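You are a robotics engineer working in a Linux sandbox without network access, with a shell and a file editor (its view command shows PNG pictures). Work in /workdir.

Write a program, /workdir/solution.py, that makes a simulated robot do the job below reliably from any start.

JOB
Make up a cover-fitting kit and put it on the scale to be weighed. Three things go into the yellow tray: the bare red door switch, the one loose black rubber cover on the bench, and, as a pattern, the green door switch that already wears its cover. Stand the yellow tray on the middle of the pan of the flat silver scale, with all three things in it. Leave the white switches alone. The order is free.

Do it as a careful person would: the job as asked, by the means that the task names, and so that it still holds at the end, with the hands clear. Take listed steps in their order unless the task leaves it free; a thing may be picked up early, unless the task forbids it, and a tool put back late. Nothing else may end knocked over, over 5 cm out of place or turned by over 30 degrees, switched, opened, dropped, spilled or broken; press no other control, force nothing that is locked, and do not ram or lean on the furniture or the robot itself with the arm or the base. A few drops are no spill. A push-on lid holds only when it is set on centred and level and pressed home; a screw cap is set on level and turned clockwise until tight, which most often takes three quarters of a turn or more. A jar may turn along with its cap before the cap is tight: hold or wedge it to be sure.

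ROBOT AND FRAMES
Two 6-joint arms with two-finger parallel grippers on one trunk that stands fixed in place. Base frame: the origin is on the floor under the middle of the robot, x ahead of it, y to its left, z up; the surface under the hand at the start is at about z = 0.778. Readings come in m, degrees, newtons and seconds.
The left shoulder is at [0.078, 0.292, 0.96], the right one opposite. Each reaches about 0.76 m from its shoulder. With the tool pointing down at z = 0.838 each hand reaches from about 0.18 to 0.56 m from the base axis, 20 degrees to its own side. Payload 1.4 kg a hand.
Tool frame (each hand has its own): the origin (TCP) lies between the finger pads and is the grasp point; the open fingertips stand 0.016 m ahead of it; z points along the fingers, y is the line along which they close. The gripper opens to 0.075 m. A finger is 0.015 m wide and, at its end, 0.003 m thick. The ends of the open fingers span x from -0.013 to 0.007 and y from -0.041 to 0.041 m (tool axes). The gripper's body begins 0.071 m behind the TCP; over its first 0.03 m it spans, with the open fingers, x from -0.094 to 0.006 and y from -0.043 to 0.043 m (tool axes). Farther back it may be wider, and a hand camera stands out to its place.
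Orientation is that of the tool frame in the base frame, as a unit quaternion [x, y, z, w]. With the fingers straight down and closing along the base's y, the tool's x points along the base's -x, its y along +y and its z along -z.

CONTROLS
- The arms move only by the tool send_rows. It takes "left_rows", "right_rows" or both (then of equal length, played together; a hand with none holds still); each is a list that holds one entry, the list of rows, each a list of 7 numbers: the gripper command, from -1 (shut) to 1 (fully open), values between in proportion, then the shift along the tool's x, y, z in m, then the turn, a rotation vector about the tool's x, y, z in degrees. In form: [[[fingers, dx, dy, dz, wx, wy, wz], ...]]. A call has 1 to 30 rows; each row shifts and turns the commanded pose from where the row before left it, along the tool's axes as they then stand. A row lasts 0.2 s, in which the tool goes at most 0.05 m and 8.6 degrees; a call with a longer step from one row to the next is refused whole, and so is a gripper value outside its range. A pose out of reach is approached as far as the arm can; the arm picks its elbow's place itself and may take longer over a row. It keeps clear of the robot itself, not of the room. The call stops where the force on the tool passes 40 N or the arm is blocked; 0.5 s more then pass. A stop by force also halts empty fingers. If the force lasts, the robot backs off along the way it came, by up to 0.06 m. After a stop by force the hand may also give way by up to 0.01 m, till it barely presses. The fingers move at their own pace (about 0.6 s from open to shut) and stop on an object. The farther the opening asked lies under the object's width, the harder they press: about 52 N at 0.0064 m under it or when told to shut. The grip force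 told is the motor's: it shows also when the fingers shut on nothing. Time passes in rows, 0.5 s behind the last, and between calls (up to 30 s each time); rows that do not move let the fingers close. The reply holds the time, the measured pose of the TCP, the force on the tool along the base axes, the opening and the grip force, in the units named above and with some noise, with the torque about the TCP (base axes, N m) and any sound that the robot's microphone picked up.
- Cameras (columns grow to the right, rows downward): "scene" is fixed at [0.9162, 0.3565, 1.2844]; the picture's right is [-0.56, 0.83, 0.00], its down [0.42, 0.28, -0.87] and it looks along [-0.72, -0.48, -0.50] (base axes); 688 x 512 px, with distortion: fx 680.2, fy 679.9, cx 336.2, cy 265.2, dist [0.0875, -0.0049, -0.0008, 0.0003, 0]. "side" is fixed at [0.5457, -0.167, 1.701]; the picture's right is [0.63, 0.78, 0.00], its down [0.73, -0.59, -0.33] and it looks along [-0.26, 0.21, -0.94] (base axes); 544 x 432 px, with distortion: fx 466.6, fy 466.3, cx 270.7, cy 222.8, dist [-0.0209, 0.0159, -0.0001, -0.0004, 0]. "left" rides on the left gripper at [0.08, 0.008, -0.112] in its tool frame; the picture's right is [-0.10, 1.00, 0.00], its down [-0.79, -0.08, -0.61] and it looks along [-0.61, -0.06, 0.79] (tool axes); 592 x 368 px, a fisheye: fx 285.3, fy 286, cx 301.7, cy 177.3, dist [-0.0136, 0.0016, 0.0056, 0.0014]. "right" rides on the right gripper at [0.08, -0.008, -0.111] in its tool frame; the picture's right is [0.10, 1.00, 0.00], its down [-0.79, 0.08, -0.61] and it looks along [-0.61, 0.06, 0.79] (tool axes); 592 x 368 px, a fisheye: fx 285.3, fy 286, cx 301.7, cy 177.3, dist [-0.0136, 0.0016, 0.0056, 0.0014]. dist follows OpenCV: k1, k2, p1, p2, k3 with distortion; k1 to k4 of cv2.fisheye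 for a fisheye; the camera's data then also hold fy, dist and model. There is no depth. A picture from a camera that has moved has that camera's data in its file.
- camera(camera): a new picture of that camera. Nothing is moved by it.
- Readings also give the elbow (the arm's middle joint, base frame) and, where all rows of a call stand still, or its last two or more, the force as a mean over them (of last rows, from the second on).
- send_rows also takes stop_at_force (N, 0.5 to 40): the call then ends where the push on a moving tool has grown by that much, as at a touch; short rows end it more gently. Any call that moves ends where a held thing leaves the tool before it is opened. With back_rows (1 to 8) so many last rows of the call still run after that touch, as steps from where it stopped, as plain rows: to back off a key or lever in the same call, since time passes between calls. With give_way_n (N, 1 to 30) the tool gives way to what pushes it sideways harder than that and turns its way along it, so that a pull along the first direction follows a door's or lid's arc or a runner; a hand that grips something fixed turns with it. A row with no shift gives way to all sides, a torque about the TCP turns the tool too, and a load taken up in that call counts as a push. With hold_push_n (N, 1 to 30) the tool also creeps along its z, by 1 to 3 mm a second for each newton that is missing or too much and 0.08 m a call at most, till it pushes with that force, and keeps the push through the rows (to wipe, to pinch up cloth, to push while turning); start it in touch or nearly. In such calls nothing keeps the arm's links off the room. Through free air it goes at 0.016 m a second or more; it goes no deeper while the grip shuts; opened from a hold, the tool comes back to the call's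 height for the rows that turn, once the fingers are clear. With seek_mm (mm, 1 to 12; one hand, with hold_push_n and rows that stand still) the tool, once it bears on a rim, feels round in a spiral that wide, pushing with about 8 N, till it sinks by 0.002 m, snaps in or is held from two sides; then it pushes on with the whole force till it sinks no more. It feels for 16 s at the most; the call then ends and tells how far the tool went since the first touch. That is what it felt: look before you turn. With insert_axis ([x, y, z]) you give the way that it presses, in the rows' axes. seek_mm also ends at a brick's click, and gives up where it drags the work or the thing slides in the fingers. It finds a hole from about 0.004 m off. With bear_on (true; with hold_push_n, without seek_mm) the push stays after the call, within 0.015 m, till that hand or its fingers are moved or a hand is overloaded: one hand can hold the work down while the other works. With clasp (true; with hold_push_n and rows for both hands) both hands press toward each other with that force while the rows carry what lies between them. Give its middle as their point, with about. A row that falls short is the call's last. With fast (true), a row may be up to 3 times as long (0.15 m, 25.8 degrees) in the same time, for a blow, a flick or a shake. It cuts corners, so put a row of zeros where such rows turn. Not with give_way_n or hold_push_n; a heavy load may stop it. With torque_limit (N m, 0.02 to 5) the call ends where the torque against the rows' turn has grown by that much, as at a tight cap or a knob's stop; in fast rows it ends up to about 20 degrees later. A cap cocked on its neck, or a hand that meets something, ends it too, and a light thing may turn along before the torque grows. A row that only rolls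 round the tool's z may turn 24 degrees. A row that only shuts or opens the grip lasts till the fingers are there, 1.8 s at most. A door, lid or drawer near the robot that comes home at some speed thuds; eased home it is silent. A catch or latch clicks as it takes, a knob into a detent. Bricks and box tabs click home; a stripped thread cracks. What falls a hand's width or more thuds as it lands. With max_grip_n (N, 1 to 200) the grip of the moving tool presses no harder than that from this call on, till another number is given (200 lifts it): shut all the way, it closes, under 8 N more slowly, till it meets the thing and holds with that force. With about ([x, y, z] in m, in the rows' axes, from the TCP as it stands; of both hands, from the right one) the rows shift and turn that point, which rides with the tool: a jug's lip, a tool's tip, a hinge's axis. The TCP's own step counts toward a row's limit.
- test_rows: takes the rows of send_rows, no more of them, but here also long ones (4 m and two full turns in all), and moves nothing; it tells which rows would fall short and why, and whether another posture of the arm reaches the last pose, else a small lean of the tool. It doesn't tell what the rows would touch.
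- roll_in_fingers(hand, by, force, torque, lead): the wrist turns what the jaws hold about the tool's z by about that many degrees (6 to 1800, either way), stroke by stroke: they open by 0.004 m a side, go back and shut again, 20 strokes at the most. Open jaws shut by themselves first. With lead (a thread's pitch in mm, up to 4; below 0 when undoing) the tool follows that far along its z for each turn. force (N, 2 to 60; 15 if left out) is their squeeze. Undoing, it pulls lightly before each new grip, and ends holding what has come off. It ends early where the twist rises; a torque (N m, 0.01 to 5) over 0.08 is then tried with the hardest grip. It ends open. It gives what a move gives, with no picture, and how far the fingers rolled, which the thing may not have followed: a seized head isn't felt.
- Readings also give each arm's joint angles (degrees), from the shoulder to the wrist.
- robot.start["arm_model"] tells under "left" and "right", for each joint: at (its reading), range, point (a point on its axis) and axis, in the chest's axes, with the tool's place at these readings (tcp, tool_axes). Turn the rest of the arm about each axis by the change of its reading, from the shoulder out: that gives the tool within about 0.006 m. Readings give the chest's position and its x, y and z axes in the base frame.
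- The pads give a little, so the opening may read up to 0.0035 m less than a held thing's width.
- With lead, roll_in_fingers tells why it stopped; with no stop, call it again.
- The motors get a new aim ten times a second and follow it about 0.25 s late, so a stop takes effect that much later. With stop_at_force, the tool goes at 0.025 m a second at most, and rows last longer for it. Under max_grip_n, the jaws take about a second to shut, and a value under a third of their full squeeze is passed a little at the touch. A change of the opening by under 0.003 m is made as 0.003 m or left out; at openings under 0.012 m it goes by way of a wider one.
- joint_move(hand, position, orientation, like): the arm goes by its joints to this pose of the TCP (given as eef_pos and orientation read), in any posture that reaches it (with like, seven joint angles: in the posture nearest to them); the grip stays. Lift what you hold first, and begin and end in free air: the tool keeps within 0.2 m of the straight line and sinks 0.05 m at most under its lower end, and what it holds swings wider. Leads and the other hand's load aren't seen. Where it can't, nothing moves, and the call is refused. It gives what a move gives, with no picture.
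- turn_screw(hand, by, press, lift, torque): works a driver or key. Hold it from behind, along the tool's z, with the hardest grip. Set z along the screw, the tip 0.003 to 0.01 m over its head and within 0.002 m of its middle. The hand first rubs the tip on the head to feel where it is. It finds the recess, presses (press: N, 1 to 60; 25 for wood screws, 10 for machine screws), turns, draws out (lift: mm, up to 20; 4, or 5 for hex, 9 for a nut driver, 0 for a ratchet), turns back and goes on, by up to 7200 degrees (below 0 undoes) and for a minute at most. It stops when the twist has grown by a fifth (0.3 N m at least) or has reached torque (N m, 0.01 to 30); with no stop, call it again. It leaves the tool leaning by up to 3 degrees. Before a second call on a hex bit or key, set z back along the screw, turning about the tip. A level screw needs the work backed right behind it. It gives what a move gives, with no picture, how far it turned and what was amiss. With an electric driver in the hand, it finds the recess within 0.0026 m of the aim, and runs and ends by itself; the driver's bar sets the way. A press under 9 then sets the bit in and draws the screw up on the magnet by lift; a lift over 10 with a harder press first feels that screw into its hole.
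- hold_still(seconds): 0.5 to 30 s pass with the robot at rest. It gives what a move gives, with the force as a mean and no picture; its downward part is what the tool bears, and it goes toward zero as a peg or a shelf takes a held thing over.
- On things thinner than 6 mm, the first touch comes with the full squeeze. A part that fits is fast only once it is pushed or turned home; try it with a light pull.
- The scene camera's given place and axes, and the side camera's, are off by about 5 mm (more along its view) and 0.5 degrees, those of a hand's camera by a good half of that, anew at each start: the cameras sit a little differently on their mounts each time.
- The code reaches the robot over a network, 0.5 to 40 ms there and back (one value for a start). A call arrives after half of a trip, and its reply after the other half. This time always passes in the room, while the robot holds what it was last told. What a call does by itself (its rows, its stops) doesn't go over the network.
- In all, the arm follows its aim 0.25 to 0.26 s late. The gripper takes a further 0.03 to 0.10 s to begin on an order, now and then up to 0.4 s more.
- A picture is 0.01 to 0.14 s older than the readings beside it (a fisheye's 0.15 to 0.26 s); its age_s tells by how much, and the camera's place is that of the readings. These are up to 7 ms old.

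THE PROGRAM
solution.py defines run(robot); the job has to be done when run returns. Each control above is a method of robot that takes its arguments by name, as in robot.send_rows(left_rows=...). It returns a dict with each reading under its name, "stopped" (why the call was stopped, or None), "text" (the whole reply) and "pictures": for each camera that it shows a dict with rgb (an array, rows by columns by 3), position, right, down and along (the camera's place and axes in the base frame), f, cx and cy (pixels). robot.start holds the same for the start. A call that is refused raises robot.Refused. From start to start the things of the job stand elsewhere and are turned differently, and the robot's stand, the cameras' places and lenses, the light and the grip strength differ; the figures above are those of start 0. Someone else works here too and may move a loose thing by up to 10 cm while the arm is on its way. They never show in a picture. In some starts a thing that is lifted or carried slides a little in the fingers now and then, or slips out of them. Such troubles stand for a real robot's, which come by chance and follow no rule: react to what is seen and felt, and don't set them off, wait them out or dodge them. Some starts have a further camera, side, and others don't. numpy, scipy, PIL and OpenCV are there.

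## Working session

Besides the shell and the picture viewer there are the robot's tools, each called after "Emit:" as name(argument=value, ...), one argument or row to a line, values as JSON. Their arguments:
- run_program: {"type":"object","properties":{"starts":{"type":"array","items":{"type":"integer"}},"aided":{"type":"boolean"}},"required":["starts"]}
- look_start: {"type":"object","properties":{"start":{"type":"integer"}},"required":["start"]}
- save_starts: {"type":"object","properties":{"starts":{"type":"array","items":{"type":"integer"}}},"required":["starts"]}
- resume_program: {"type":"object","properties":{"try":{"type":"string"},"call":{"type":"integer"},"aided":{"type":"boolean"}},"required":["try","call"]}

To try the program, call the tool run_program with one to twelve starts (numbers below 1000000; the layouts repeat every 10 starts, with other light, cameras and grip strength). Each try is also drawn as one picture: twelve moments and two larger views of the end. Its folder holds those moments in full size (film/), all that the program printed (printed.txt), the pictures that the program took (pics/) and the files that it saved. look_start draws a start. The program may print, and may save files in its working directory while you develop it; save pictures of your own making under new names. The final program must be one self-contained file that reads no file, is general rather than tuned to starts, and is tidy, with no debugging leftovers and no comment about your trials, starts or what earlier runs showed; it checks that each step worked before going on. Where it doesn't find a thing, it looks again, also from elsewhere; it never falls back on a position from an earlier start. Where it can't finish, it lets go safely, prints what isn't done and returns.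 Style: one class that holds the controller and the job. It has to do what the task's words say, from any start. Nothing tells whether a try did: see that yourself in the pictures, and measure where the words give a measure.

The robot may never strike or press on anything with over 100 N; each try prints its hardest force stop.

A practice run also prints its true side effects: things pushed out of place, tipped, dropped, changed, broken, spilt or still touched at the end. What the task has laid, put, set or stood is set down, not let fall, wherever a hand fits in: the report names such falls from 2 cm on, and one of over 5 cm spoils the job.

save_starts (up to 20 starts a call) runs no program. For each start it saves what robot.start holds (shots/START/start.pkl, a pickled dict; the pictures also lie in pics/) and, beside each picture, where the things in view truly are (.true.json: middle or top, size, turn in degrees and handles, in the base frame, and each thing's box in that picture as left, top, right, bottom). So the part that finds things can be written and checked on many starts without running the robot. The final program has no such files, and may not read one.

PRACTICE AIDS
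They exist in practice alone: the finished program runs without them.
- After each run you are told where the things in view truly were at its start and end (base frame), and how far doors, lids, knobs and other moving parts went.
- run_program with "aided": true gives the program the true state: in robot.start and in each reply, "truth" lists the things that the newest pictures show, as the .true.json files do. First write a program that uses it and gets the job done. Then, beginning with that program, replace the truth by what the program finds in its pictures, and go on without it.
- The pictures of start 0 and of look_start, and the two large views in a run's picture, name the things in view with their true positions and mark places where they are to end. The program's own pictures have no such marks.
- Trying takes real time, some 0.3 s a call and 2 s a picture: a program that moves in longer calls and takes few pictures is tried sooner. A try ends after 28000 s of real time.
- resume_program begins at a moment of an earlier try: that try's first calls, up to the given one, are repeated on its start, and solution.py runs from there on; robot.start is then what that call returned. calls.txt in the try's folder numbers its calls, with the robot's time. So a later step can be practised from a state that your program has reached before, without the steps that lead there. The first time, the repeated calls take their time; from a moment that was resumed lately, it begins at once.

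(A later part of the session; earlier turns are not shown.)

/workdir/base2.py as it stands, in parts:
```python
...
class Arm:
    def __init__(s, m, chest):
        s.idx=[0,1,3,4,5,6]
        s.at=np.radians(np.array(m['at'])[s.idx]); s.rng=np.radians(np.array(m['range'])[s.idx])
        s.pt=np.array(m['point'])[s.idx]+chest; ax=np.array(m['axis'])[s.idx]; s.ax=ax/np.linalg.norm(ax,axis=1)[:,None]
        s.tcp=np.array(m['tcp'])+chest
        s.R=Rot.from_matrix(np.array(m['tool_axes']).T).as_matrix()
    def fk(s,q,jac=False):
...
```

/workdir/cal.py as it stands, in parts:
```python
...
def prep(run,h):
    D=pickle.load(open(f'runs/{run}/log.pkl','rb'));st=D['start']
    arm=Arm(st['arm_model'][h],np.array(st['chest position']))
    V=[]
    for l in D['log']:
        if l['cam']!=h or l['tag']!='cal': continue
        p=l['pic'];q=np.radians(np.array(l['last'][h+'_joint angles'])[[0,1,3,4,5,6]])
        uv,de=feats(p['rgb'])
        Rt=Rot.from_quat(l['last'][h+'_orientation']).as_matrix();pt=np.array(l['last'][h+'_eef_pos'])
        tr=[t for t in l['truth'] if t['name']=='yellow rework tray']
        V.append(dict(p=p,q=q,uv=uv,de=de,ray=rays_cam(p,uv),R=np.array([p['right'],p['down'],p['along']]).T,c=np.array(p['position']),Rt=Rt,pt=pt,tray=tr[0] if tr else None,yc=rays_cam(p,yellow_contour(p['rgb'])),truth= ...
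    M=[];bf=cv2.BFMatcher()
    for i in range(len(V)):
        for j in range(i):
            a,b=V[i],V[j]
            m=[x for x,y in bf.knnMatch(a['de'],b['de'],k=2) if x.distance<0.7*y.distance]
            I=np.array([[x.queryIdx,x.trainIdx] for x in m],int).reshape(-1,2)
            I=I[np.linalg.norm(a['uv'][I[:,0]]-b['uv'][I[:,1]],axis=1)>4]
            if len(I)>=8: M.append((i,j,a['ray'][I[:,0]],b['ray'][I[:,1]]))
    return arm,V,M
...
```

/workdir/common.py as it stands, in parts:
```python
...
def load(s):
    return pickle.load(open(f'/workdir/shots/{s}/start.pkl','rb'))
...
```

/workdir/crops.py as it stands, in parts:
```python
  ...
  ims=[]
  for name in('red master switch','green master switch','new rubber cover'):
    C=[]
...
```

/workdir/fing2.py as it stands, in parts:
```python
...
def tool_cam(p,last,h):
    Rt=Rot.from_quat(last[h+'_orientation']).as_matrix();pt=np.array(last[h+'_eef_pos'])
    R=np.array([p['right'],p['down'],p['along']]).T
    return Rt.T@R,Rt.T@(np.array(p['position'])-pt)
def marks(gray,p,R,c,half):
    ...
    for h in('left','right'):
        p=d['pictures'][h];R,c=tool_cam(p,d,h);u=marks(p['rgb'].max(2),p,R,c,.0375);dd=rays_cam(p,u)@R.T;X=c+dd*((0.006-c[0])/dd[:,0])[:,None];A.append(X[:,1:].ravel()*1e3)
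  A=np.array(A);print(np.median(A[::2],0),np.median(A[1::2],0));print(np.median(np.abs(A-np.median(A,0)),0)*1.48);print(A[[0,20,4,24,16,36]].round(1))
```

```bash
mkdir -p /workdir/src; cd /workdir/src; cat > a_head.py <<'E'
"""Make up a cover-fitting kit and stand it on the scale.

The arms' readings are some degrees off, so both arms are first calibrated from their own
hand cameras. The tray is then stood on the middle of the pan, and the green switch, the loose
cover and the red switch are set down in it. Each step starts from fresh pictures and is checked
in new ones; whatever was moved or has slipped is found again and fetched again.

Poses are 4x4 matrices in the base frame, lengths are metres.
"""
from itertools import combinations, product
from types import SimpleNamespace

import cv2
import numpy as np
from scipy.optimize import minimize
from scipy.spatial import ConvexHull
from scipy.spatial.transform import Rotation

SIDES = {"left": 1, "right": -1}
JOINTS = [0, 1, 3, 4, 5, 6]           # the six real joints among the seven that are read
BENCH_HEIGHT = 0.778
FULL_OPENING = 0.075
MIDDLE = np.array([0.44, 0.0])        # of the part of the bench that the arms can reach
AREA = (0.17, 0.75, -0.42, 0.42)      # x and y limits of the search
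CELL = 0.002                          # grid of the top views of that area

# The tray's and the scale's frames lie in the middle of their bottoms, x along the longer side.
TRAY = SimpleNamespace(half=np.array([0.085, 0.060]), corner=0.0115, height=0.043, taper=0.002,
                       floor=0.003)
SCALE = SimpleNamespace(half=np.array([0.110, 0.085]), corner=0.02, height=0.018,
                        pan=0.018, button=np.array([-0.086, -0.055]))

# Sections through a finger: tool z, tool x of its back edge, thickness. Its front edge is straight.
FINGER = np.array([[0.016, -0.004, 0.004], [0.0, -0.018, 0.008], [-0.015, -0.031, 0.011],
                   [-0.03, -0.045, 0.017], [-0.045, -0.07, 0.024], [-0.055, -0.094, 0.026],
                   [-0.07, -0.094, 0.026]])
FINGER_FRONT = 0.006
PAD = np.array([-0.002, 0.0, 0.008])  # the spot between the fingertips that takes a small thing


# ---------------------------------------------------------------------------- geometry

def make_pose(position=(0, 0, 0), rotation=np.eye(3)):
    position, rotation = np.asarray(position, float), np.asarray(rotation, float)
    pose = np.zeros(np.broadcast_shapes(position.shape[:-1], rotation.shape[:-2]) + (4, 4))
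    pose[..., :3, :3], pose[..., :3, 3], pose[..., 3, 3] = rotation, position, 1
    return pose


def turn(vector):
    return Rotation.from_rotvec(vector).as_matrix()


def turn_vector(rotation):
    return Rotation.from_matrix(rotation).as_rotvec()


def upright(x, y, z, yaw):
    return make_pose((x, y, z), turn([0, 0, yaw]))


def heading(pose):
    return np.arctan2(pose[1, 0], pose[0, 0])


def lean(pose):
    """Angle in degrees between a pose's z axis and the vertical."""
    return np.degrees(np.arccos(min(1.0, abs(pose[2, 2]))))


def raised(pose, height):
    return make_pose(np.multiply.outer(height, [0, 0, 1])) @ pose


def transform(pose, points):
    return points @ np.swapaxes(pose[..., :3, :3], -1, -2) + pose[..., None, :3, 3]


def tool_rotation(yaw, tilt=0.0, sideways=0.0):
    """The tool pointing down, turned by yaw, its fingers tilted away from its camera (degrees)."""
    angles = np.stack(np.broadcast_arrays(yaw, np.negative(tilt), sideways), -1)
    return Rotation.from_euler("ZYX", angles, degrees=True).as_matrix() @ np.diag([-1.0, 1, -1])


def pose_gap(a, b):
    """Distance in metres and angle in degrees between poses."""
    step = np.linalg.inv(a) @ b
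    return (np.linalg.norm(step[..., :3, 3], axis=-1),
            np.degrees(np.linalg.norm(turn_vector(step[..., :3, :3]), axis=-1)))


def outline_distance(xy, half, corner):
    """Signed distance from a rounded rectangle about the origin, negative inside."""
    d = np.abs(xy) - (half - corner)
    outside = np.hypot(np.maximum(d[..., 0], 0), np.maximum(d[..., 1], 0))
    return outside + np.minimum(np.maximum(d[..., 0], d[..., 1]), 0) - corner


def footprint_distance(points, pose, shape):
    """The same for points of the base frame and the outline of a shape that stands at a pose."""
    local = (points[..., :2] - pose[:2, 3]) @ turn([0, 0, heading(pose)])[:2, :2]
    return outline_distance(local, shape.half, shape.corner)


def hand_points(opening):
    """Points on the fingers, the gripper's body and its camera, in the tool frame."""
    points = []
    for z in np.r_[np.arange(0.016, -0.05, -0.006), -0.055]:
        back, thick = (np.interp(-z, -FINGER[:, 0], FINGER[:, k]) for k in (1, 2))
        xs = np.linspace(back, FINGER_FRONT, 2 + int((FINGER_FRONT - back) / 0.012))
        points += [(x, side * (opening / 2 + t), z) for x, side, t in product(xs, (-1, 1), (0, thick))]
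    points += product(np.linspace(-0.094, 0.006, 5), np.linspace(-0.045, 0.045, 5), [-0.063])
    points += product((0.04, 0.065, 0.1), (-0.022, 0, 0.022), (-0.098, -0.13))
    return np.array(points)


def robust_fit(residuals, start, sigma, scales, weights=1.0):
    """Least squares that ignores residuals far over each of the scales in turn; sigma is the
    uncertainty of the start."""
    x, prior = np.array(start, float), 1 / np.asarray(sigma, float) ** 2
    for scale in scales:
        r = residuals(x)
        jacobian = np.array([residuals(x + 1e-5 * e) - r for e in np.eye(len(x))]) / 1e-5
        weighted = jacobian * (weights / (1 + (r / scale) ** 2))
        x -= np.linalg.solve(weighted @ jacobian.T + np.diag(prior), weighted @ r + prior * (x - start))
    return x


# ---------------------------------------------------------------------------- the small things

def block(x0, x1, half_width, z0, z1):
    return np.array(list(product((x0, x1), (-half_width, half_width), (z0, z1))))


def ring(x, radius, z):
    a = np.linspace(0, 2 * np.pi, 12, endpoint=False)
    return np.c_[x + radius * np.cos(a), radius * np.sin(a), np.full(12, z)]


def tab(half_length, half_width, z0, z1):
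    """A plate that is square at one end and round at the other."""
    end = half_length - half_width
    return np.vstack([block(-half_length, end, half_width, z0, z1),
                      ring(end, half_width, z0), ring(end, half_width, z1)])


def switch_body(colour):
    return [(colour, block(-0.0215, -0.008, 0.008, -0.014, 0.010)),
            (colour, block(-0.008, 0.003, 0.008, -0.008, 0.010))]


def cover_parts(z):
    return [("black", tab(0.025, 0.011, z - 0.008, z - 0.002)),
            ("black", np.vstack([ring(-0.014, 0.0105, z - 0.002), ring(-0.014, 0.0105, z + 0.001),
                                 ring(-0.014, 0.005, z + 0.008)])),
            ("black", np.vstack([ring(-0.014, 0.0048, z + 0.008), ring(-0.014, 0.0048, z + 0.012)]))]


def make_model(colour, parts, balance, grips):
    """parts: (colour, convex points) from low z to high z. balance: the centre of mass.
    grips: (axis of the model to close along, point to close on, width there, drawback)."""
    points = np.vstack([p for _, p in parts])
    hull, rests = ConvexHull(points), []
    for corners, plane in zip(hull.simplices, hull.equations):
        down = plane[:3]
        shares = np.linalg.solve(np.vstack([np.c_[points[corners].T, down], [1, 1, 1, 0]]),
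                                 np.r_[balance, 1])[:3]
        if shares.min() > -0.1 and all(down @ known < np.cos(np.radians(20)) for known in rests):
            rests.append(down)
    rests = [Rotation.align_vectors([0, 0, -1], down)[0].as_matrix() for down in rests]
    centre = np.mean([p.mean(0) for c, p in parts if c == colour], 0)
    return SimpleNamespace(colour=colour, parts=parts, points=points, rests=rests, centre=centre,
                           grips=grips)


MODELS = {
    "green switch": make_model(
        "green", switch_body("green") + cover_parts(0.017), (-0.008, 0, 0.005),
        [(0, (0, 0, 0.010), 0.050, 0), (1, (-0.008, 0, 0.006), 0.022, 0),
         (2, (0.003, 0, 0.004), 0.030, 3)]),
    "rubber cover": make_model(
        "black", cover_parts(0), (-0.003, 0, -0.003),
        [(1, (-0.002, 0, -0.004), 0.022, 0), (0, (0, 0, -0.004), 0.050, 1.5),
         (2, (0.007, 0, -0.005), 0.014, 0.5)]),
    "red switch": make_model(
        "red", switch_body("red") + [
            (None, tab(0.0225, 0.009, 0.010, 0.012)), ("red", block(-0.0205, 0.002, 0.007, 0.012, 0.014)),
            ("black", np.vstack([ring(-0.014, 0.0025, 0.014), ring(-0.014, 0.0025, 0.025)]))],
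        (-0.008, 0, 0.004),
        [(0, (0, 0, 0.009), 0.045, 0), (1, (-0.010, 0, 0.002), 0.018, 0),
         (2, (-0.002, 0, 0.001), 0.030, 3)]),
}


# ---------------------------------------------------------------------------- pictures

def project(picture, camera, points):
    """Pixels of points, seen by a camera at the given pose (x right, y down, z along its view)."""
    local = (points - camera[:3, 3]) @ camera[:3, :3]
    k = np.r_[picture.get("dist", []), np.zeros(5)]
    radius = np.maximum(np.hypot(local[..., 0], local[..., 1]), 1e-9)
    angle = np.arctan2(radius, local[..., 2])
    if picture.get("model") == "fisheye":
        bent = angle * np.polyval(np.r_[k[3::-1], 1], np.minimum(angle, 1.5) ** 2)
    else:
        bent = np.tan(np.minimum(angle, 1.2))
        bent = bent * np.polyval([k[4], k[1], k[0], 1], np.minimum(bent, 1) ** 2)
    focal = [picture["f"], picture.get("fy", picture["f"])]
    return local[..., :2] * (bent / radius)[..., None] * focal + [picture["cx"], picture["cy"]]


def pixel_rays(picture, pixels):
    """Unit rays of pixels in the camera's frame."""
    angles = np.linspace(1e-6, 1.4 if picture.get("model") == "fisheye" else 1.15, 400)
    table = project(picture, np.eye(4), np.c_[np.sin(angles), 0 * angles, np.cos(angles)])
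    xy = (pixels - [picture["cx"], picture["cy"]]) / [picture["f"], picture.get("fy", picture["f"])]
    radius = np.maximum(np.hypot(*xy.T), 1e-9)
    angle = np.interp(radius, (table[:, 0] - picture["cx"]) / picture["f"], angles)
    return np.c_[xy * (np.sin(angle) / radius)[:, None], np.cos(angle)]


def sample(image, pixels):
    return cv2.remap(image, pixels.astype(np.float32), None, cv2.INTER_LINEAR)


def ramp(value, low, high):
    return np.clip((value - low) / (high - low), 0, 1).astype(np.float32)


def area_grid():
    xs, ys = np.arange(AREA[0], AREA[1], CELL), np.arange(AREA[2], AREA[3], CELL)
    return np.stack(np.meshgrid(xs, ys, [0.0], indexing="ij"), -1)[:, :, 0]


def colour_maps(rgb, white):
    """How surely each pixel has each of the colours that matter; white is the bench's colour."""
    image = cv2.GaussianBlur(rgb.astype(np.float32), (0, 0), 0.6) / np.float32(white)
    r, g, b = cv2.split(image)
    high, low = np.maximum(np.maximum(r, g), b), np.minimum(np.minimum(r, g), b)
    red = ramp((r - np.maximum(g, b)) / (r + 0.06), 0.30, 0.46) * ramp(r, 0.15, 0.22)
    green = ramp((g - np.maximum(r, b)) / (g + 0.06), 0.10, 0.22) * ramp(g, 0.15, 0.22)
    return {"red": red, "green": green,
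            "black": ramp(high, 0.50, 0.32) * ramp(high - low, 0.22, 0.13) * (1 - red) * (1 - green),
            "pale": ramp(low, 0.45, 0.6) * ramp((high - low) / (high + 0.01), 0.28, 0.16),
            "yellow": ((g > 0.55 * r) & (g < 1.05 * r) & (r > 0.2) & (b < 0.26 * (r + g))).astype(np.float32),
            "yellowness": (r + g) / 2 - b, "light": high}


def clear_pixels(picture, mount, opening, margin):
    """Mask of the pixels that show the room, not the camera's own hand or the lens's rim."""
    hidden = np.zeros(picture["rgb"].shape[:2], np.uint8)
    solids = [np.array(list(product((-0.094, -0.04, 0.008), np.linspace(-0.045, 0.045, 7), (-0.061, -0.11))))]
    for side, k in product((-1, 1), range(len(FINGER) - 1)):
        solids.append(np.array([(x, side * (opening / 2 + t), z) for z, back, thick in FINGER[k:k + 2]
                                for x in (back, FINGER_FRONT) for t in (0, thick)]))
    for solid in solids:
        cv2.fillConvexPoly(hidden, cv2.convexHull(np.int32(np.round(project(picture, mount, solid)))), 1)
    hidden = cv2.dilate(hidden, cv2.getStructuringElement(cv2.MORPH_ELLIPSE, (2 * margin + 1,) * 2))
    rows, columns = np.indices(hidden.shape)
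    hidden[np.hypot(columns - picture["cx"], rows - picture["cy"]) > 0.5 * hidden.shape[1]] = 1
    hidden[:2], hidden[-2:], hidden[:, :2], hidden[:, -2:] = 1, 1, 1, 1
    return (1 - hidden).astype(np.float32)


def tray_edge_rays(view):
    """Rays along the outline of the tray, wherever nothing hides it."""
    count, labels, stats, _ = cv2.connectedComponentsWithStats(np.uint8(view.colours["yellow"] * view.clear))
    areas = stats[1:, cv2.CC_STAT_AREA]
    if count < 2:
        return np.zeros((0, 3))
    rows, columns = np.nonzero(np.isin(labels, 1 + np.flatnonzero(areas > 150)))
    hits = view.camera[:3, :3] @ pixel_rays(view.picture, np.c_[columns, rows].astype(float)).T
    reach = (BENCH_HEIGHT + 0.03 - view.camera[2, 3]) / np.minimum(hits[2], -1e-3)
    x, y = view.camera[:2, 3:] + hits[:2] * reach
    near = (x > AREA[0]) & (x < AREA[1]) & (y > AREA[2]) & (y < AREA[3])
    mask = np.zeros(labels.shape, np.uint8)
    mask[rows[near], columns[near]] = 1
    if mask.sum() < 800:
        return np.zeros((0, 3))
    cv2.fillConvexPoly(hull := np.zeros_like(mask), cv2.convexHull(cv2.findNonZero(mask)), 1)
    edge = np.vstack(cv2.findContours(mask, cv2.RETR_EXTERNAL, cv2.CHAIN_APPROX_NONE)[0])[::4, 0]
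    edge = edge[cv2.distanceTransform(hull, cv2.DIST_L2, 3)[edge[:, 1], edge[:, 0]] < 15]
    soft = cv2.GaussianBlur(mask.astype(np.float32), (0, 0), 2)
    outward = -np.stack(np.gradient(soft)[::-1], -1)[edge[:, 1], edge[:, 0]]
    outward /= np.linalg.norm(outward, axis=1, keepdims=True) + 1e-9
    steps = np.arange(-3, 4.01, 0.25)
    across = edge[:, None] + outward[:, None] * steps[:, None]
    profile = sample(view.colours["yellowness"], across)
    inner, outer = profile[:, :4].mean(1, keepdims=True), profile[:, -4:].mean(1, keepdims=True)
    good = ((sample(view.clear, across).min(1) > 0.99) & (sample(view.colours["black"], across)[:, -1] < 0.5)
            & (inner - outer > 0.12)[:, 0])
    share = np.clip((profile - outer) / np.maximum(inner - outer, 1e-3), 0, 1)[:, 2:-4]
    offset = steps[2] + 0.25 * (share.sum(1, keepdims=True) - 0.5)
    return pixel_rays(view.picture, (edge + outward * offset)[good])


def wall_distances(tray, origins, rays, low=0.0):
    """How far outside the tray's wall rays pass, at several heights up to its rim, and how far
    from their origins that is."""
    origins, rays = (origins - tray[:3, 3]) @ tray[:3, :3], rays @ tray[:3, :3]
    heights = np.linspace(low, TRAY.height, 7)
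    reach = (heights - origins[..., 2:]) / np.minimum(rays[..., 2:], -0.05)
    xy = origins[..., None, :2] + rays[..., None, :2] * reach[..., None]
    return outline_distance(xy, TRAY.half, TRAY.corner) + TRAY.taper * (1 - heights / TRAY.height), reach


def tray_misfit(tray, origins, rays):
    """Angles in milliradians by which rays miss the outline of a tray at this pose."""
    distances, reach = wall_distances(tray, origins, rays)
    return 1000 * (distances / np.maximum(reach, 0.02)).min(-1)
E
cat > b_arms.py <<'E'


class KitJob:
    """The two arms with their cameras, what they have seen, and the job."""

    def __init__(self, robot):
        self.robot = robot
        self.reading = robot.start
        self.arms = {hand: self.make_arm(hand) for hand in SIDES}
        self.bench = BENCH_HEIGHT
        self.scale = None         # poses, as last seen
        self.tray = None
        self.things = {}
        self.clutter = []         # places of other things that the hands must miss
        self.active = None        # the hand that is out over the bench

    # ------------------------------------------------------------------------ kinematics

    def make_arm(self, hand):
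        model, chest = self.reading["arm_model"][hand], np.array(self.reading["chest position"])
        axes = np.array(model["axis"])[JOINTS]
        axes /= np.linalg.norm(axes, axis=1, keepdims=True)
        points = np.array(model["point"])[JOINTS] + chest
        twists = np.zeros((6, 4, 4))
        twists[:, :3, :3] = np.cross(np.eye(3), axes[:, None])
        twists[:, :3, 3] = np.cross(points, axes)
        low, high = np.radians(np.array(model["range"])[JOINTS] + [3, -3]).T
        low[2] = np.radians(30)   # keeps the elbow from stretching straight
        picture = self.reading["pictures"][hand]
        camera = make_pose(picture["position"], Rotation.from_matrix(
            np.array([picture["right"], picture["down"], picture["along"]]).T).as_matrix())
        tool = make_pose(np.array(model["tcp"]) + chest,
                         Rotation.from_matrix(np.array(model["tool_axes"]).T).as_matrix())
        return SimpleNamespace(axes=axes, points=points, twists=twists, tool=tool, low=low, high=high,
                               zero=np.radians(np.array(model["at"])[JOINTS]), offsets=np.zeros(6),
                               mount=np.linalg.inv(self.read_pose(hand)) @ camera,
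                               white=np.full(3, 200.0), opening=FULL_OPENING)

    def forward(self, hand, angles):
        """The tool's pose at these joint angles, and its Jacobian."""
        arm, angles = self.arms[hand], np.asarray(angles)
        pose, axes, points = np.broadcast_to(np.eye(4), angles.shape[:-1] + (4, 4)), [], []
        for k, twist in enumerate(arm.twists):
            axes.append(pose[..., :3, :3] @ arm.axes[k])
            points.append(pose[..., :3, :3] @ arm.points[k] + pose[..., :3, 3])
            angle = (angles[..., k] - arm.zero[k])[..., None, None]
            pose = pose @ (np.eye(4) + np.sin(angle) * twist + (1 - np.cos(angle)) * (twist @ twist))
        pose, axes, points = pose @ arm.tool, np.stack(axes, -2), np.stack(points, -2)
        jacobian = np.concatenate([np.cross(axes, pose[..., None, :3, 3] - points), axes], -1)
        return pose, np.swapaxes(jacobian, -1, -2)

    def inverse(self, hand, poses, seeds=None):
        """Joint readings that truly bring the tool to each pose, and whether they do."""
        arm, poses = self.arms[hand], np.reshape(poses, (-1, 4, 4))
        angles = np.tile(np.radians([25.0, 45, 80, 50, 90, 0]), (len(poses), 1)) if seeds is None else seeds
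        weight = np.array([1, 1, 1, 0.2, 0.2, 0.2])
        for _ in range(30):
            reached, jacobian = self.forward(hand, angles + arm.offsets)
            error = weight * np.c_[poses[:, :3, 3] - reached[:, :3, 3],
                                   turn_vector(poses[:, :3, :3] @ np.swapaxes(reached[:, :3, :3], 1, 2))]
            if np.abs(error).max() < 2e-5:
                break
            jacobian = jacobian * weight[:, None]
            back = np.swapaxes(jacobian, 1, 2)
            step = (back @ np.linalg.solve(jacobian @ back + 5e-5 * np.eye(6), error[..., None]))[..., 0]
            step /= np.maximum(1, np.abs(step).max(1, keepdims=True) / 0.4)
            angles = np.clip(angles + step, arm.low, arm.high)
        return angles, np.abs(error).max(1) < 5e-4

    def joints(self, hand):
        return np.radians(np.array(self.reading[f"{hand}_joint angles"])[JOINTS])

    def read_pose(self, hand):
        return make_pose(self.reading[f"{hand}_eef_pos"],
                         Rotation.from_quat(self.reading[f"{hand}_orientation"]).as_matrix())

    def true_pose(self, hand, angles, read, offsets):
        """The tool's pose, corrected for the joints' offsets."""
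        return (self.forward(hand, angles + offsets)[0] @ np.linalg.inv(self.forward(hand, angles)[0])
                @ read)

    def pose(self, hand):
        return self.true_pose(hand, self.joints(hand), self.read_pose(hand), self.arms[hand].offsets)

    # ------------------------------------------------------------------------ moving

    def send(self, hand, steps, **options):
        """Plays steps of the tool (shift and turn); tells whether they ran to their end."""
        grip = float(np.clip(2 * self.arms[hand].opening / FULL_OPENING - 1, -1, 1))
        rows = [[grip, *map(float, step)] for step in steps]
        for first in range(0, len(rows), 30):
            self.reading = self.robot.send_rows(**{f"{hand}_rows": [rows[first:first + 30]]}, **options)
            if self.reading["stopped"]:
                return False
        return True

    def grip(self, hand, opening, **options):
        """Sets the fingers and gives the opening at which they came to rest."""
        self.arms[hand].opening = opening
        self.send(hand, np.zeros((4, 6)), **options)
        return self.reading[f"{hand}_opening"]

    def way(self, hand, goal, count, straight):
        """Read poses that lead to the goal, by a straight line or by turning the joints evenly
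        without sagging on the way."""
        arm, start, now = self.arms[hand], self.pose(hand), self.joints(hand)
        end, reachable = self.inverse(hand, goal, now[None] if straight else None)
        shares = np.linspace(0, 1, count + 1)[1:, None]
        angles = now + shares * (end - now)
        if straight:
            swing = turn_vector(start[:3, :3].T @ goal[:3, :3])
            line = make_pose(start[:3, 3] + shares * (goal[:3, 3] - start[:3, 3]),
                             start[:3, :3] @ turn(shares * swing))
        else:
            line = self.forward(hand, angles + arm.offsets)[0]
            level = start[2, 3] + shares[:, 0] * (goal[2, 3] - start[2, 3])
            line = raised(line, np.maximum(level - line[:, 2, 3], 0))
        angles = self.inverse(hand, line, angles)[0]
        if not reachable[0] and pose_gap(self.forward(hand, angles[-1] + arm.offsets)[0], goal)[0] > 0.01:
            raise RuntimeError(f"the {hand} hand cannot reach where it has to go")
        return np.concatenate([self.read_pose(hand)[None], self.forward(hand, angles)[0]])

    def move(self, hand, goal, straight=True, stride=0.025, **options):
        """One pass toward the goal; tells whether nothing stopped it."""
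        poses = self.way(hand, goal, 8, straight)
        lengths, angles = pose_gap(poses[:-1], poses[1:])
        count = max(1, int(np.ceil(8 * max(lengths.max() / stride, angles.max() / 6.5))))
        poses = self.way(hand, goal, count, straight)
        steps = np.linalg.inv(poses[:-1]) @ poses[1:]
        steps = np.c_[steps[:, :3, 3], np.degrees(turn_vector(steps[:, :3, :3]))]
        return self.send(hand, np.vstack([steps, np.zeros(6)]), **options)

    def go(self, hand, goal, tolerance=0.012, straight=True, stride=0.025):
        """Moves to the goal and makes up for what the soft joints leave over."""
        for attempt in range(6):
            if not self.move(hand, goal, straight or attempt > 0, stride):
                raise RuntimeError(f"the {hand} hand was stopped: {self.reading['stopped']}")
            distance, angle = pose_gap(self.pose(hand), goal)
            if distance < tolerance and angle < 400 * tolerance + 0.3:
                return
            if attempt and distance > 0.02:
                break
        if distance > max(0.008, tolerance):
            raise RuntimeError(f"the {hand} hand did not get where it was sent")

    def rise(self, hand, clearance=0.1):
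        """Draws the hand up until its fingertips are this far over the bench."""
        pose = self.pose(hand)
        height = self.bench + clearance + FINGER[0, 0] - pose[2, 3]
        if height < 0.01:
            return
        inward = self.arms[hand].points[0] - pose[:3, 3]
        inward = inward * [1, 1, 0] / np.hypot(*inward[:2])
        goals = make_pose(np.outer(np.arange(0, 0.12, 0.01), inward)) @ raised(pose, height)
        reachable = self.inverse(hand, goals, np.tile(self.joints(hand), (len(goals), 1)))[1]
        self.move(hand, goals[np.argmax(reachable)])

    def park(self, hand):
        self.rise(hand)
        self.go(hand, make_pose((0.25, 0.36 * SIDES[hand], self.bench + 0.21), tool_rotation(0)),
                tolerance=0.03, straight=False, stride=0.04)

    def use(self, hand):
        """Gives this hand the bench to itself."""
        if self.active != hand:
            self.park("left" if hand == "right" else "right")
            self.active = hand
E
cat > c_see.py <<'E'

    # ------------------------------------------------------------------------ looking

    def photo(self, hand):
        picture = self.robot.camera(camera=hand)["pictures"][hand]
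        view = SimpleNamespace(hand=hand, picture=picture, angles=self.joints(hand),
                               read=self.read_pose(hand), opening=self.reading[f"{hand}_opening"])
        return self.develop(view)

    def develop(self, view):
        """Works out where a picture was taken from and which colours it shows."""
        arm = self.arms[view.hand]
        view.camera = self.true_pose(view.hand, view.angles, view.read, arm.offsets) @ arm.mount
        view.clear = clear_pixels(view.picture, arm.mount, view.opening, 3)
        view.colours = colour_maps(view.picture["rgb"], arm.white)
        view.tray_rays = tray_edge_rays(view)
        return view

    def look_at(self, hand, xy, yaw, distance, tilt=-15, sideways=0):
        """A picture of a spot on the bench, as steeply from above as the arm can manage from the
        given tilt on; None if there is no such place."""
        options = np.array(list(product(np.arange(tilt, 45, 4), (1, 0.9, 0.8, 0.7))))
        rotations = tool_rotation(yaw, options[:, 0], sideways)
        sight = np.array([-0.39, 0, 0.92])   # passes the fingers, high in the picture
        back = self.arms[hand].mount[:3, 3] + distance * options[:, 1:] * sight
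        poses = make_pose(np.r_[xy, self.bench] - np.einsum("nij,nj->ni", rotations, back), rotations)
        lowest = transform(poses, hand_points(FULL_OPENING))[..., 2].min(1)
        usable = self.inverse(hand, poses)[1] & (lowest > self.bench + 0.09) & (poses[:, 0, 3] > 0.21)
        if not usable.any():
            return None
        self.use(hand)
        self.rise(hand)
        cost = options[:, 0] + 60 * (1 - options[:, 1])
        self.go(hand, poses[np.argmin(np.where(usable, cost, np.inf))], 0.03, straight=False, stride=0.04)
        return self.photo(hand)

    def tour(self, hand, stops):
        """Pictures from stops: (x and y from the middle, yaw, distance, tilt, sideways tilt), as
        for the left hand."""
        side = SIDES[hand]
        views = [self.look_at(hand, MIDDLE + (x, side * y), side * yaw, distance, tilt, side * sideways)
                 for x, y, yaw, distance, tilt, sideways in stops]
        return [view for view in views if view]

    # ------------------------------------------------------------------------ calibration

    def finger_marks(self, hand, views):
        """The fingertips and the fingers' outer corners: tool points, their pixels, and which
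        pixel coordinates tell something."""
        picture, mount = views[0].picture, self.arms[hand].mount
        backlit = np.percentile([view.picture["rgb"].max(2) for view in views], 75, axis=0)
        backlit = np.pad(backlit, 60, mode="edge").astype(np.uint8)
        points, pixels, told = [], [], []
        for side, is_tip in product((-1, 1), (True, False)):
            y, z = (0.0025, 0.016) if is_tip else (0.026, -0.062)
            point = np.array([FINGER_FRONT, side * (views[0].opening / 2 + y), z])
            pixel, centre = project(picture, mount, np.array([point, point * [1, 0, 1]]))
            outward = (0, -1) if is_tip else (np.sign(pixel[0] - centre[0]), 0)
            left, top = np.round(pixel).astype(int) - 30
            window = cv2.resize(backlit[top + 60:top + 120, left + 60:left + 120], None, fx=4, fy=4)
            dark = cv2.threshold(window, 0, 1, cv2.THRESH_BINARY_INV | cv2.THRESH_OTSU)[1]
            _, labels, stats, _ = cv2.connectedComponentsWithStats(dark)
            finger = np.argwhere(labels == 1 + np.argmax(stats[1:, cv2.CC_STAT_AREA]))[:, ::-1]
            end = finger[finger @ outward >= (finger @ outward).max() - 3].mean(0)
            points.append(point)
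            pixels.append((end + 0.5) / 4 - 0.5 + (left, top))
            told.append((True, is_tip))
        return np.array(points), np.array(pixels), np.array(told)

    def match_features(self, views):
        """Rays to the same spots of the room in pairs of views: both indices and both rays."""
        sift, matcher, found, matches = cv2.SIFT_create(contrastThreshold=0.02), cv2.BFMatcher(), [], []
        for view in views:
            mask = clear_pixels(view.picture, self.arms[view.hand].mount, view.opening, 14)
            keys, descriptors = sift.detectAndCompute(
                cv2.cvtColor(view.picture["rgb"], cv2.COLOR_RGB2GRAY), np.uint8(mask))
            pixels = np.array([key.pt for key in keys]).reshape(-1, 2) - 0.25
            found.append((pixel_rays(view.picture, pixels), descriptors))
        for (i, (rays_a, a)), (j, (rays_b, b)) in combinations(enumerate(found), 2):
            if min(len(rays_a), len(rays_b)) < 2:
                continue
            back = [m.trainIdx for m in matcher.match(b, a)]
            pairs = [m for m, second in matcher.knnMatch(a, b, k=2)
                     if m.distance < 0.75 * second.distance and back[m.trainIdx] == m.queryIdx]
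            matches += [(i, j, rays_a[m.queryIdx], rays_b[m.trainIdx])
                        for m in sorted(pairs, key=lambda m: m.distance)[:50]]
        return [np.array(column) for column in zip(*matches)]

    def bench_white(self, views):
        """The colour of the pale bench top in one camera."""
        grid = area_grid()[::4, ::4] + (0, 0, self.bench)
        colours = np.vstack([
            sample(view.picture["rgb"], pixels)[sample(view.clear, pixels) > 0.99].astype(float)
            for view in views for pixels in [project(view.picture, view.camera, grid)]])
        pale = colours[np.ptp(colours, axis=1) < 0.25 * colours.max(1)]
        level = pale.sum(1)
        return np.median(pale[(level >= np.percentile(level, 45)) & (level <= np.percentile(level, 85))], 0)

    def calibrate(self, views):
        """Finds the joints' offsets, the cameras' mounts and the bench's height with which all
        views agree about the room, the fingers and the tray. Tells whether they do."""
        own = {hand: [k for k, view in enumerate(views) if view.hand == hand] for hand in SIDES}
        angles, reads = np.array([v.angles for v in views]), np.array([v.read for v in views])
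        mounts = {hand: self.arms[hand].mount for hand in SIDES}
        marks = {hand: self.finger_marks(hand, [views[k] for k in own[hand]]) for hand in SIDES}
        first, second, rays_a, rays_b = self.match_features(views)

        def unpack(x):
            cameras, arms = np.empty_like(reads), {}
            for hand, part in zip(SIDES, x[:24].reshape(2, 12)):
                arms[hand] = part[:6], mounts[hand] @ make_pose(part[9:], turn(part[6:9]))
                cameras[own[hand]] = (self.true_pose(hand, angles[own[hand]], reads[own[hand]], part[:6])
                                      @ arms[hand][1])
            return cameras, arms

        def misfits(x, owners, rays):
            cameras, arms = unpack(x)
            a = np.einsum("nij,nj->ni", cameras[first, :3, :3], rays_a)
            b = np.einsum("nij,nj->ni", cameras[second, :3, :3], rays_b)
            base = cameras[first, :3, 3] - cameras[second, :3, 3]
            normal_a, normal_b = np.cross(base, a), np.cross(base, b)
            room = 1000 * (normal_a * b).sum(1) / np.sqrt((normal_a ** 2 + normal_b ** 2).sum(1) + 1e-8)
            fingers = [(project(views[own[hand][0]].picture, arms[hand][1], points) - pixels)[told]
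                       for hand, (points, pixels, told) in marks.items()]
            tray = tray_misfit(upright(*x[24:]), cameras[owners, :3, 3],
                               np.einsum("nij,nj->ni", cameras[owners, :3, :3], rays))
            return np.concatenate([room, 2 * np.concatenate(fingers), tray])

        def solve(start, tray_sigma, scales, seen):
            owners = np.array([k for k in seen for _ in views[k].tray_rays], int)
            rays = np.vstack([np.zeros((0, 3))] + [views[k].tray_rays for k in seen])
            weights = np.r_[np.full(len(first), 1.0 * len(views) / len(first)), np.full(12, 0.5),
                            np.full(len(owners), 0.006)]
            sigma = np.r_[np.tile([0.025] * 3 + [0.07] * 3 + [0.004] * 6, 2), tray_sigma]
            x = robust_fit(lambda x: misfits(x, owners, rays), start, sigma, scales, weights)
            for hand, (offsets, mount) in unpack(x)[1].items():
                self.arms[hand].offsets, self.arms[hand].mount = offsets, mount
                self.arms[hand].white = self.bench_white([views[k] for k in own[hand]])
            for view in views:
                self.develop(view)
            return x, np.mean(np.abs(misfits(x, owners, rays)[:len(first)]) < 8)

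        x, agreeing = solve(np.zeros(28), np.ones(4), (100, 60, 30, 15, 8, 5, 4, 4), [])
        tray = self.fit_tray(views)
        if tray is not None:
            if abs(tray[2, 3] - self.bench) > 0.012 and lean(tray) < 3:
                self.bench = tray[2, 3]
            seen = [k for k, view in enumerate(views) if self.tray_share(tray, [view], 30) > 0.6]
            start = np.r_[x[:24], tray[:2, 3], self.bench + 0.001, heading(tray)]
            if lean(tray) < 3:
                x, agreeing = solve(start, (0.02, 0.02, 0.0005, 0.1), (20, 10, 6, 4, 4, 4), seen)
        return agreeing > 0.5

    # ------------------------------------------------------------------------ finding things

    @staticmethod
    def tray_rays(views):
        return (np.vstack([np.tile(v.camera[:3, 3], (len(v.tray_rays), 1)) for v in views]),
                np.vstack([v.tray_rays @ v.camera[:3, :3].T for v in views]))

    def tray_share(self, tray, views, limit=12):
        """The share of the outline seen in these views that a tray at this pose accounts for."""
        origins, rays = self.tray_rays(views)
        return np.mean(np.abs(tray_misfit(tray, origins, rays)) < limit) if len(rays) > 20 else 0.0

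    def fit_tray(self, views, guess=None):
        """The tray's pose from its outline, or None."""
        origins, rays = self.tray_rays(views)
        if len(rays) < 30:
            return None
        every = slice(None, None, 1 + len(rays) // 500)
        origins, rays = origins[every], rays[every]

        def refine(start, sigma, scales):
            def moved(x):
                return make_pose(start[:3, 3] + x[:3], turn(x[3:]) @ start[:3, :3])
            return moved(robust_fit(lambda x: tray_misfit(moved(x), origins, rays), np.zeros(6), sigma,
                                    scales, min(0.02, 3 / len(rays))))

        starts = [] if guess is None else [guess]
        if guess is None:
            hits = origins + rays * ((self.bench + 0.03 - origins[:, 2]) / rays[:, 2])[:, None]
            x, y = np.percentile(hits[:, :2], (5, 95), axis=0).mean(0)
            starts = [refine(upright(x, y, self.bench + z, yaw), (0.1, 0.1, 1e-3, 1e-3, 1e-3, 1),
                             (200, 100, 50, 25, 15, 10))
                      for yaw, z in product(np.radians([0, 45, 90, 135]), (0, SCALE.height))]
        tray = max(starts, key=lambda pose: self.tray_share(pose, views))
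        tray = refine(tray, (0.05, 0.05, 0.02, 0.08, 0.08, 0.3), (60, 30, 15, 10, 6, 5, 5, 5))
        return tray if self.tray_share(tray, views) > 0.45 else None

    def visible(self, view, points):
        """Pixels of a grid of points, and how far neither the hand nor the tray hides each."""
        pixels = project(view.picture, view.camera, points)
        clear = sample(view.clear, pixels)
        if self.tray is not None:
            near = footprint_distance(points, self.tray, TRAY) < 0.12
            rays = points[near] - view.camera[:3, 3]
            low = np.clip(points[near][:, 2].mean() - self.tray[2, 3], 0.012, 0.03) if near.any() else 0
            distances = wall_distances(self.tray, view.camera[:3, 3],
                                       rays / np.linalg.norm(rays, axis=-1, keepdims=True), low)[0]
            clear[near] *= (distances.min(-1) > 0.002) | (distances.max(-1) < -0.004)
        return pixels, clear

    def find_scale(self, views):
        """The scale's pose from the edges of its top, x away from its button, or None."""
        grid = area_grid() + (0, 0, self.bench + SCALE.height)
        edges, cover, shade = np.zeros(grid.shape[:2] + (2,), np.float32), np.zeros(grid.shape[:2], np.float32), 0
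        for view in views:
            pixels, clear = self.visible(view, grid)
            clear *= sample(view.colours["yellow"], pixels) < 0.1
            clear = cv2.erode(clear, np.ones((3, 3)))
            top = cv2.GaussianBlur(np.log(sample(view.picture["rgb"], pixels) + np.float32(20)), (0, 0), 0.7)
            along_x, along_y = np.gradient(top, axis=(0, 1))
            doubled = np.stack([(along_x ** 2 - along_y ** 2).sum(-1), 2 * (along_x * along_y).sum(-1)], -1)
            edges += doubled * (clear / (np.hypot(doubled[..., 0], doubled[..., 1]) + 0.006))[..., None]
            cover += clear
            light = top.mean(-1)
            shade = shade + clear * (cv2.blur(light, (17, 17)) - cv2.blur(light, (5, 5)))
        seen = np.minimum(cover, 1)
        edges, shade = edges / np.maximum(cover, 1)[..., None], shade / np.maximum(cover, 1)
        layers, middle = np.dstack([edges, seen]), grid[0, 0, :2]

        def cells(x, y, yaw, points):
            return ((points @ turn([0, 0, yaw])[:2, :2].T + (x, y) - middle) / CELL)[..., ::-1]

        def across(values, yaw):
            return values[..., 0] * np.cos(2 * yaw) + values[..., 1] * np.sin(2 * yaw)

        def merit(strengths, shares):
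            """All four sides have to show; a side that is mostly hidden counts as a faint one."""
            return np.prod((np.maximum(strengths, 0) + 0.03) / (np.asarray(shares) + 0.12), 0) ** 0.25

        straight = np.linspace(-1, 1, 40)[:, None] * (SCALE.half - SCALE.corner)
        sides = np.array([straight * (0, 1) + (sign * SCALE.half[0], 0) for sign in (-1, 1)]
                         + [straight * (1, 0) + (0, sign * SCALE.half[1]) for sign in (-1, 1)])

        def cost(x):
            values = sample(layers, cells(*x, sides)).mean(1)
            return -merit(across(values, x[2]) * (1, 1, -1, -1), values[:, 2])

        wide, guesses = cv2.GaussianBlur(layers, (0, 0), 1.0), []
        square = np.stack(np.meshgrid(*[np.arange(-0.45, 0.45, 2 * CELL)] * 2, indexing="ij"), -1)
        steps, lengths = np.round(SCALE.half / (2 * CELL)).astype(int), np.int32((SCALE.half - SCALE.corner) / CELL)
        for yaw in np.radians(np.arange(0, 180, 3)):
            turned = sample(wide, cells(*MIDDLE, yaw, square))
            ends, flanks = cv2.blur(turned, (lengths[1], 1)), cv2.blur(turned, (1, lengths[0]))
            values = np.array([np.roll(ends, steps[0], 0), np.roll(ends, -steps[0], 0),
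                               np.roll(flanks, steps[1], 1), np.roll(flanks, -steps[1], 1)])
            merits = merit(across(values, yaw) * np.reshape([1, 1, -1, -1], (4, 1, 1)), values[..., 2])
            best = np.unravel_index(np.argmax(merits), merits.shape)
            guesses.append((merits[best], *(MIDDLE + turn([0, 0, yaw])[:2, :2] @ square[best]), yaw))
        fits = [minimize(cost, x, method="Nelder-Mead", options={
            "initial_simplex": np.vstack([x, x + np.diag([0.003, 0.003, 0.03])]), "xatol": 2e-4, "fatol": 1e-3})
            for x in np.array(sorted(guesses)[-5:])[:, 1:]]
        best = min(fits, key=lambda fit: fit.fun)
        x, y, yaw = best.x
        button = sample(np.float32(shade), cells(x, y, yaw, np.array([[SCALE.button, -SCALE.button]])))[0]
        if -best.fun < 0.3 or button.max() < 0.1:
            return None
        return upright(x, y, self.bench, yaw + np.pi * np.argmax(button))

    def support(self, points):
        """Height of what a small thing at each of these places lies on."""
        heights = np.full(points.shape[:-1], self.bench)
        if self.scale is not None:
            heights[footprint_distance(points, self.scale, SCALE) < 0] += SCALE.height
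        if self.tray is not None:
            heights[footprint_distance(points, self.tray, TRAY) < 0] = self.tray[2, 3] + TRAY.floor
        return heights

    def blobs(self, views, colour):
        """Places where the views agree on a patch of this colour, of about a small thing's size."""
        grid = area_grid()
        grid[..., 2] = self.support(grid) + 0.008
        votes = cover = 0
        for view in views:
            pixels, clear = self.visible(view, grid)
            votes, cover = votes + clear * sample(view.colours[colour], pixels), cover + clear
        mask = np.uint8(votes > np.maximum(0.55 * cover, 0.7))
        mask = cv2.morphologyEx(mask, cv2.MORPH_OPEN, np.ones((3, 3)))
        places = []
        for contour in cv2.findContours(mask, cv2.RETR_LIST, cv2.CHAIN_APPROX_NONE)[0]:
            if 60e-6 < cv2.contourArea(contour) * CELL ** 2 < 4500e-6:
                cells = np.argwhere(cv2.fillPoly(np.zeros_like(mask), [contour], 1) & mask)
                centres = [cells.mean(0)]
                if np.ptp(cells @ np.linalg.svd(cells - centres[0], False)[2][0]) * CELL > 0.056 \
                        or len(cells) * CELL ** 2 > 1400e-6:   # may be two things side by side
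                    centres += list(cv2.kmeans(np.float32(cells), 2, None, (cv2.TERM_CRITERIA_MAX_ITER, 20, 0),
                                               3, cv2.KMEANS_PP_CENTERS)[2])
                places += [grid[tuple(np.round(centre).astype(int))] for centre in centres]
        return places

    def close_up(self, view, place, colours):
        """A square cut from a view, as if the camera had been aimed at the place."""
        size, pitch = 112, 0.0008
        origin = view.camera[:3, 3]
        distance = np.linalg.norm(place - origin)
        along = (place - origin) / distance
        right = np.cross(along, view.camera[:3, 1])
        right /= np.linalg.norm(right)
        axes = np.array([right, np.cross(along, right), along])
        offsets = (np.indices((size, size))[::-1].transpose(1, 2, 0) - (size - 1) / 2) * pitch
        pixels, clear = self.visible(view, place + offsets @ axes[:2])
        inner = slice(size // 4, -size // 4)
        return SimpleNamespace(origin=origin, axes=axes, focal=distance / pitch, size=size, clear=clear,
                               worth=clear[inner, inner].mean() ** 4 * -along[2] / distance,
                               colours={c: sample(view.colours[c], pixels) for c in colours})

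    @staticmethod
    def draw(cut, parts, pose):
        """For each colour, where the parts of a thing at this pose show in a close-up."""
        colours = list(cut.colours)
        labels = np.zeros((cut.size, cut.size), np.uint8)
        rotation, shift = cut.axes @ pose[:3, :3], cut.axes @ (pose[:3, 3] - cut.origin)
        for colour, points in parts if rotation[:, 2] @ shift < 0 else parts[::-1]:
            local = points @ rotation.T + shift
            pixels = np.int32(16 * (cut.focal * local[:, :2] / local[:, 2:] + (cut.size - 1) / 2))
            cv2.fillConvexPoly(labels, cv2.convexHull(pixels), colours.index(colour) + 1 if colour else 0, shift=4)
        return {colour: (labels == k + 1).astype(np.float32) for k, colour in enumerate(colours)}

    def fit_thing(self, model, views, place):
        """The resting pose near a place that best explains the views, and how well (0 to 1)."""
        colours = sorted({colour for colour, _ in model.parts if colour})
        cuts = sorted((self.close_up(view, place, colours) for view in views), key=lambda cut: -cut.worth)
        cuts = [cut for cut in cuts[:4] if cut.worth > 0.25 * cuts[0].worth]
        if not cuts:
            return None, 0.0
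        floor = float(self.support(place))
        for cut in cuts:
            cut.gains = {c: cut.clear * (2 * cut.colours[c] - 1) for c in colours}

        def resting(rest, x):
            rotation = turn([0, 0, x[2]]) @ rest
            position = np.r_[x[:2] - (rotation @ model.centre)[:2], floor - (model.points @ rotation[2]).min()]
            return make_pose(position, rotation)

        def rough(rest, yaw):
            pose = resting(rest, np.r_[place[:2], yaw])
            return sum(sum(cv2.matchTemplate(cut.gains[c], drawn[10:-10, 10:-10], cv2.TM_CCORR)
                           for c, drawn in self.draw(cut, model.parts, pose).items()).max() for cut in cuts)

        def cost(x, rest):
            pose = resting(rest, x)
            return -sum(np.vdot(cut.gains[c], drawn) for cut in cuts
                        for c, drawn in self.draw(cut, model.parts, pose).items())

        guesses = sorted(product(model.rests, np.radians(np.arange(0, 360, 15))), key=lambda g: -rough(*g))
        fits = []
        for rest, yaw in guesses[:5]:
            x = np.r_[place[:2], yaw]
            fit = minimize(cost, x, args=(rest,), method="Nelder-Mead", options={
                "initial_simplex": np.vstack([x, x + np.diag([0.004, 0.004, 0.15])]), "maxfev": 70})
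            fits.append((fit.fun, resting(rest, fit.x)))
        pose = min(fits, key=lambda fit: fit[0])[1]
        both, either, shown = np.zeros(len(colours)), np.zeros(len(colours)), np.zeros(2)
        for cut in cuts:
            masks = self.draw(cut, model.parts, pose)
            around = cv2.dilate(sum(masks.values()), np.ones((11, 11))) * cut.clear
            shown += [(sum(masks.values()) * cut.clear).sum(), sum(masks.values()).sum()]
            for k, colour in enumerate(colours):
                both[k] += (np.minimum(masks[colour], cut.colours[colour]) * around).sum()
                either[k] += (np.maximum(masks[colour], cut.colours[colour]) * around).sum()
        main = colours.index(model.colour)
        match = min(both.sum() / (either.sum() + 1), both[main] / (either[main] + 1) + 0.1)
        return pose, match * min(1, 1.6 * shown[0] / (shown[1] + 1))

    def is_worn(self, views, cover):
        """Whether a cover at this pose sits on a switch, green or white."""
        on_switch = cover @ make_pose((0, 0, -0.017))
        if lean(cover) < 45:
            return False
        inside, around = np.zeros(3), np.zeros(3)
        for view in views:
            cut = self.close_up(view, on_switch[:3, 3], ("green", "pale", "black"))
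            masks = self.draw(cut, MODELS["green switch"].parts, on_switch)
            outside = 1 - cv2.dilate(masks["green"] + masks["black"], np.ones((9, 9)))
            for total, mask in ((inside, masks["green"] * cut.clear), (around, outside * cut.clear)):
                total += [(mask * cut.colours["green"]).sum(), (mask * cut.colours["pale"]).sum(), mask.sum()]
        return (inside[:2] / (inside[2] + 1) - around[:2] / (around[2] + 1)).max() > 0.3

    def find(self, name, views, near=None):
        """The pose of a small thing in these views, anywhere or near a pose; None if it isn't seen."""
        model, found = MODELS[name], []
        for place in self.blobs(views, model.colour):
            if near is not None and np.hypot(*(place[:2] - near[:2, 3])) > 0.035:
                continue
            pose, match = self.fit_thing(model, views, place)
            if match > 0.5 and name == "rubber cover":
                match -= self.is_worn(views, pose) + 0.1 * (lean(pose) > 45)
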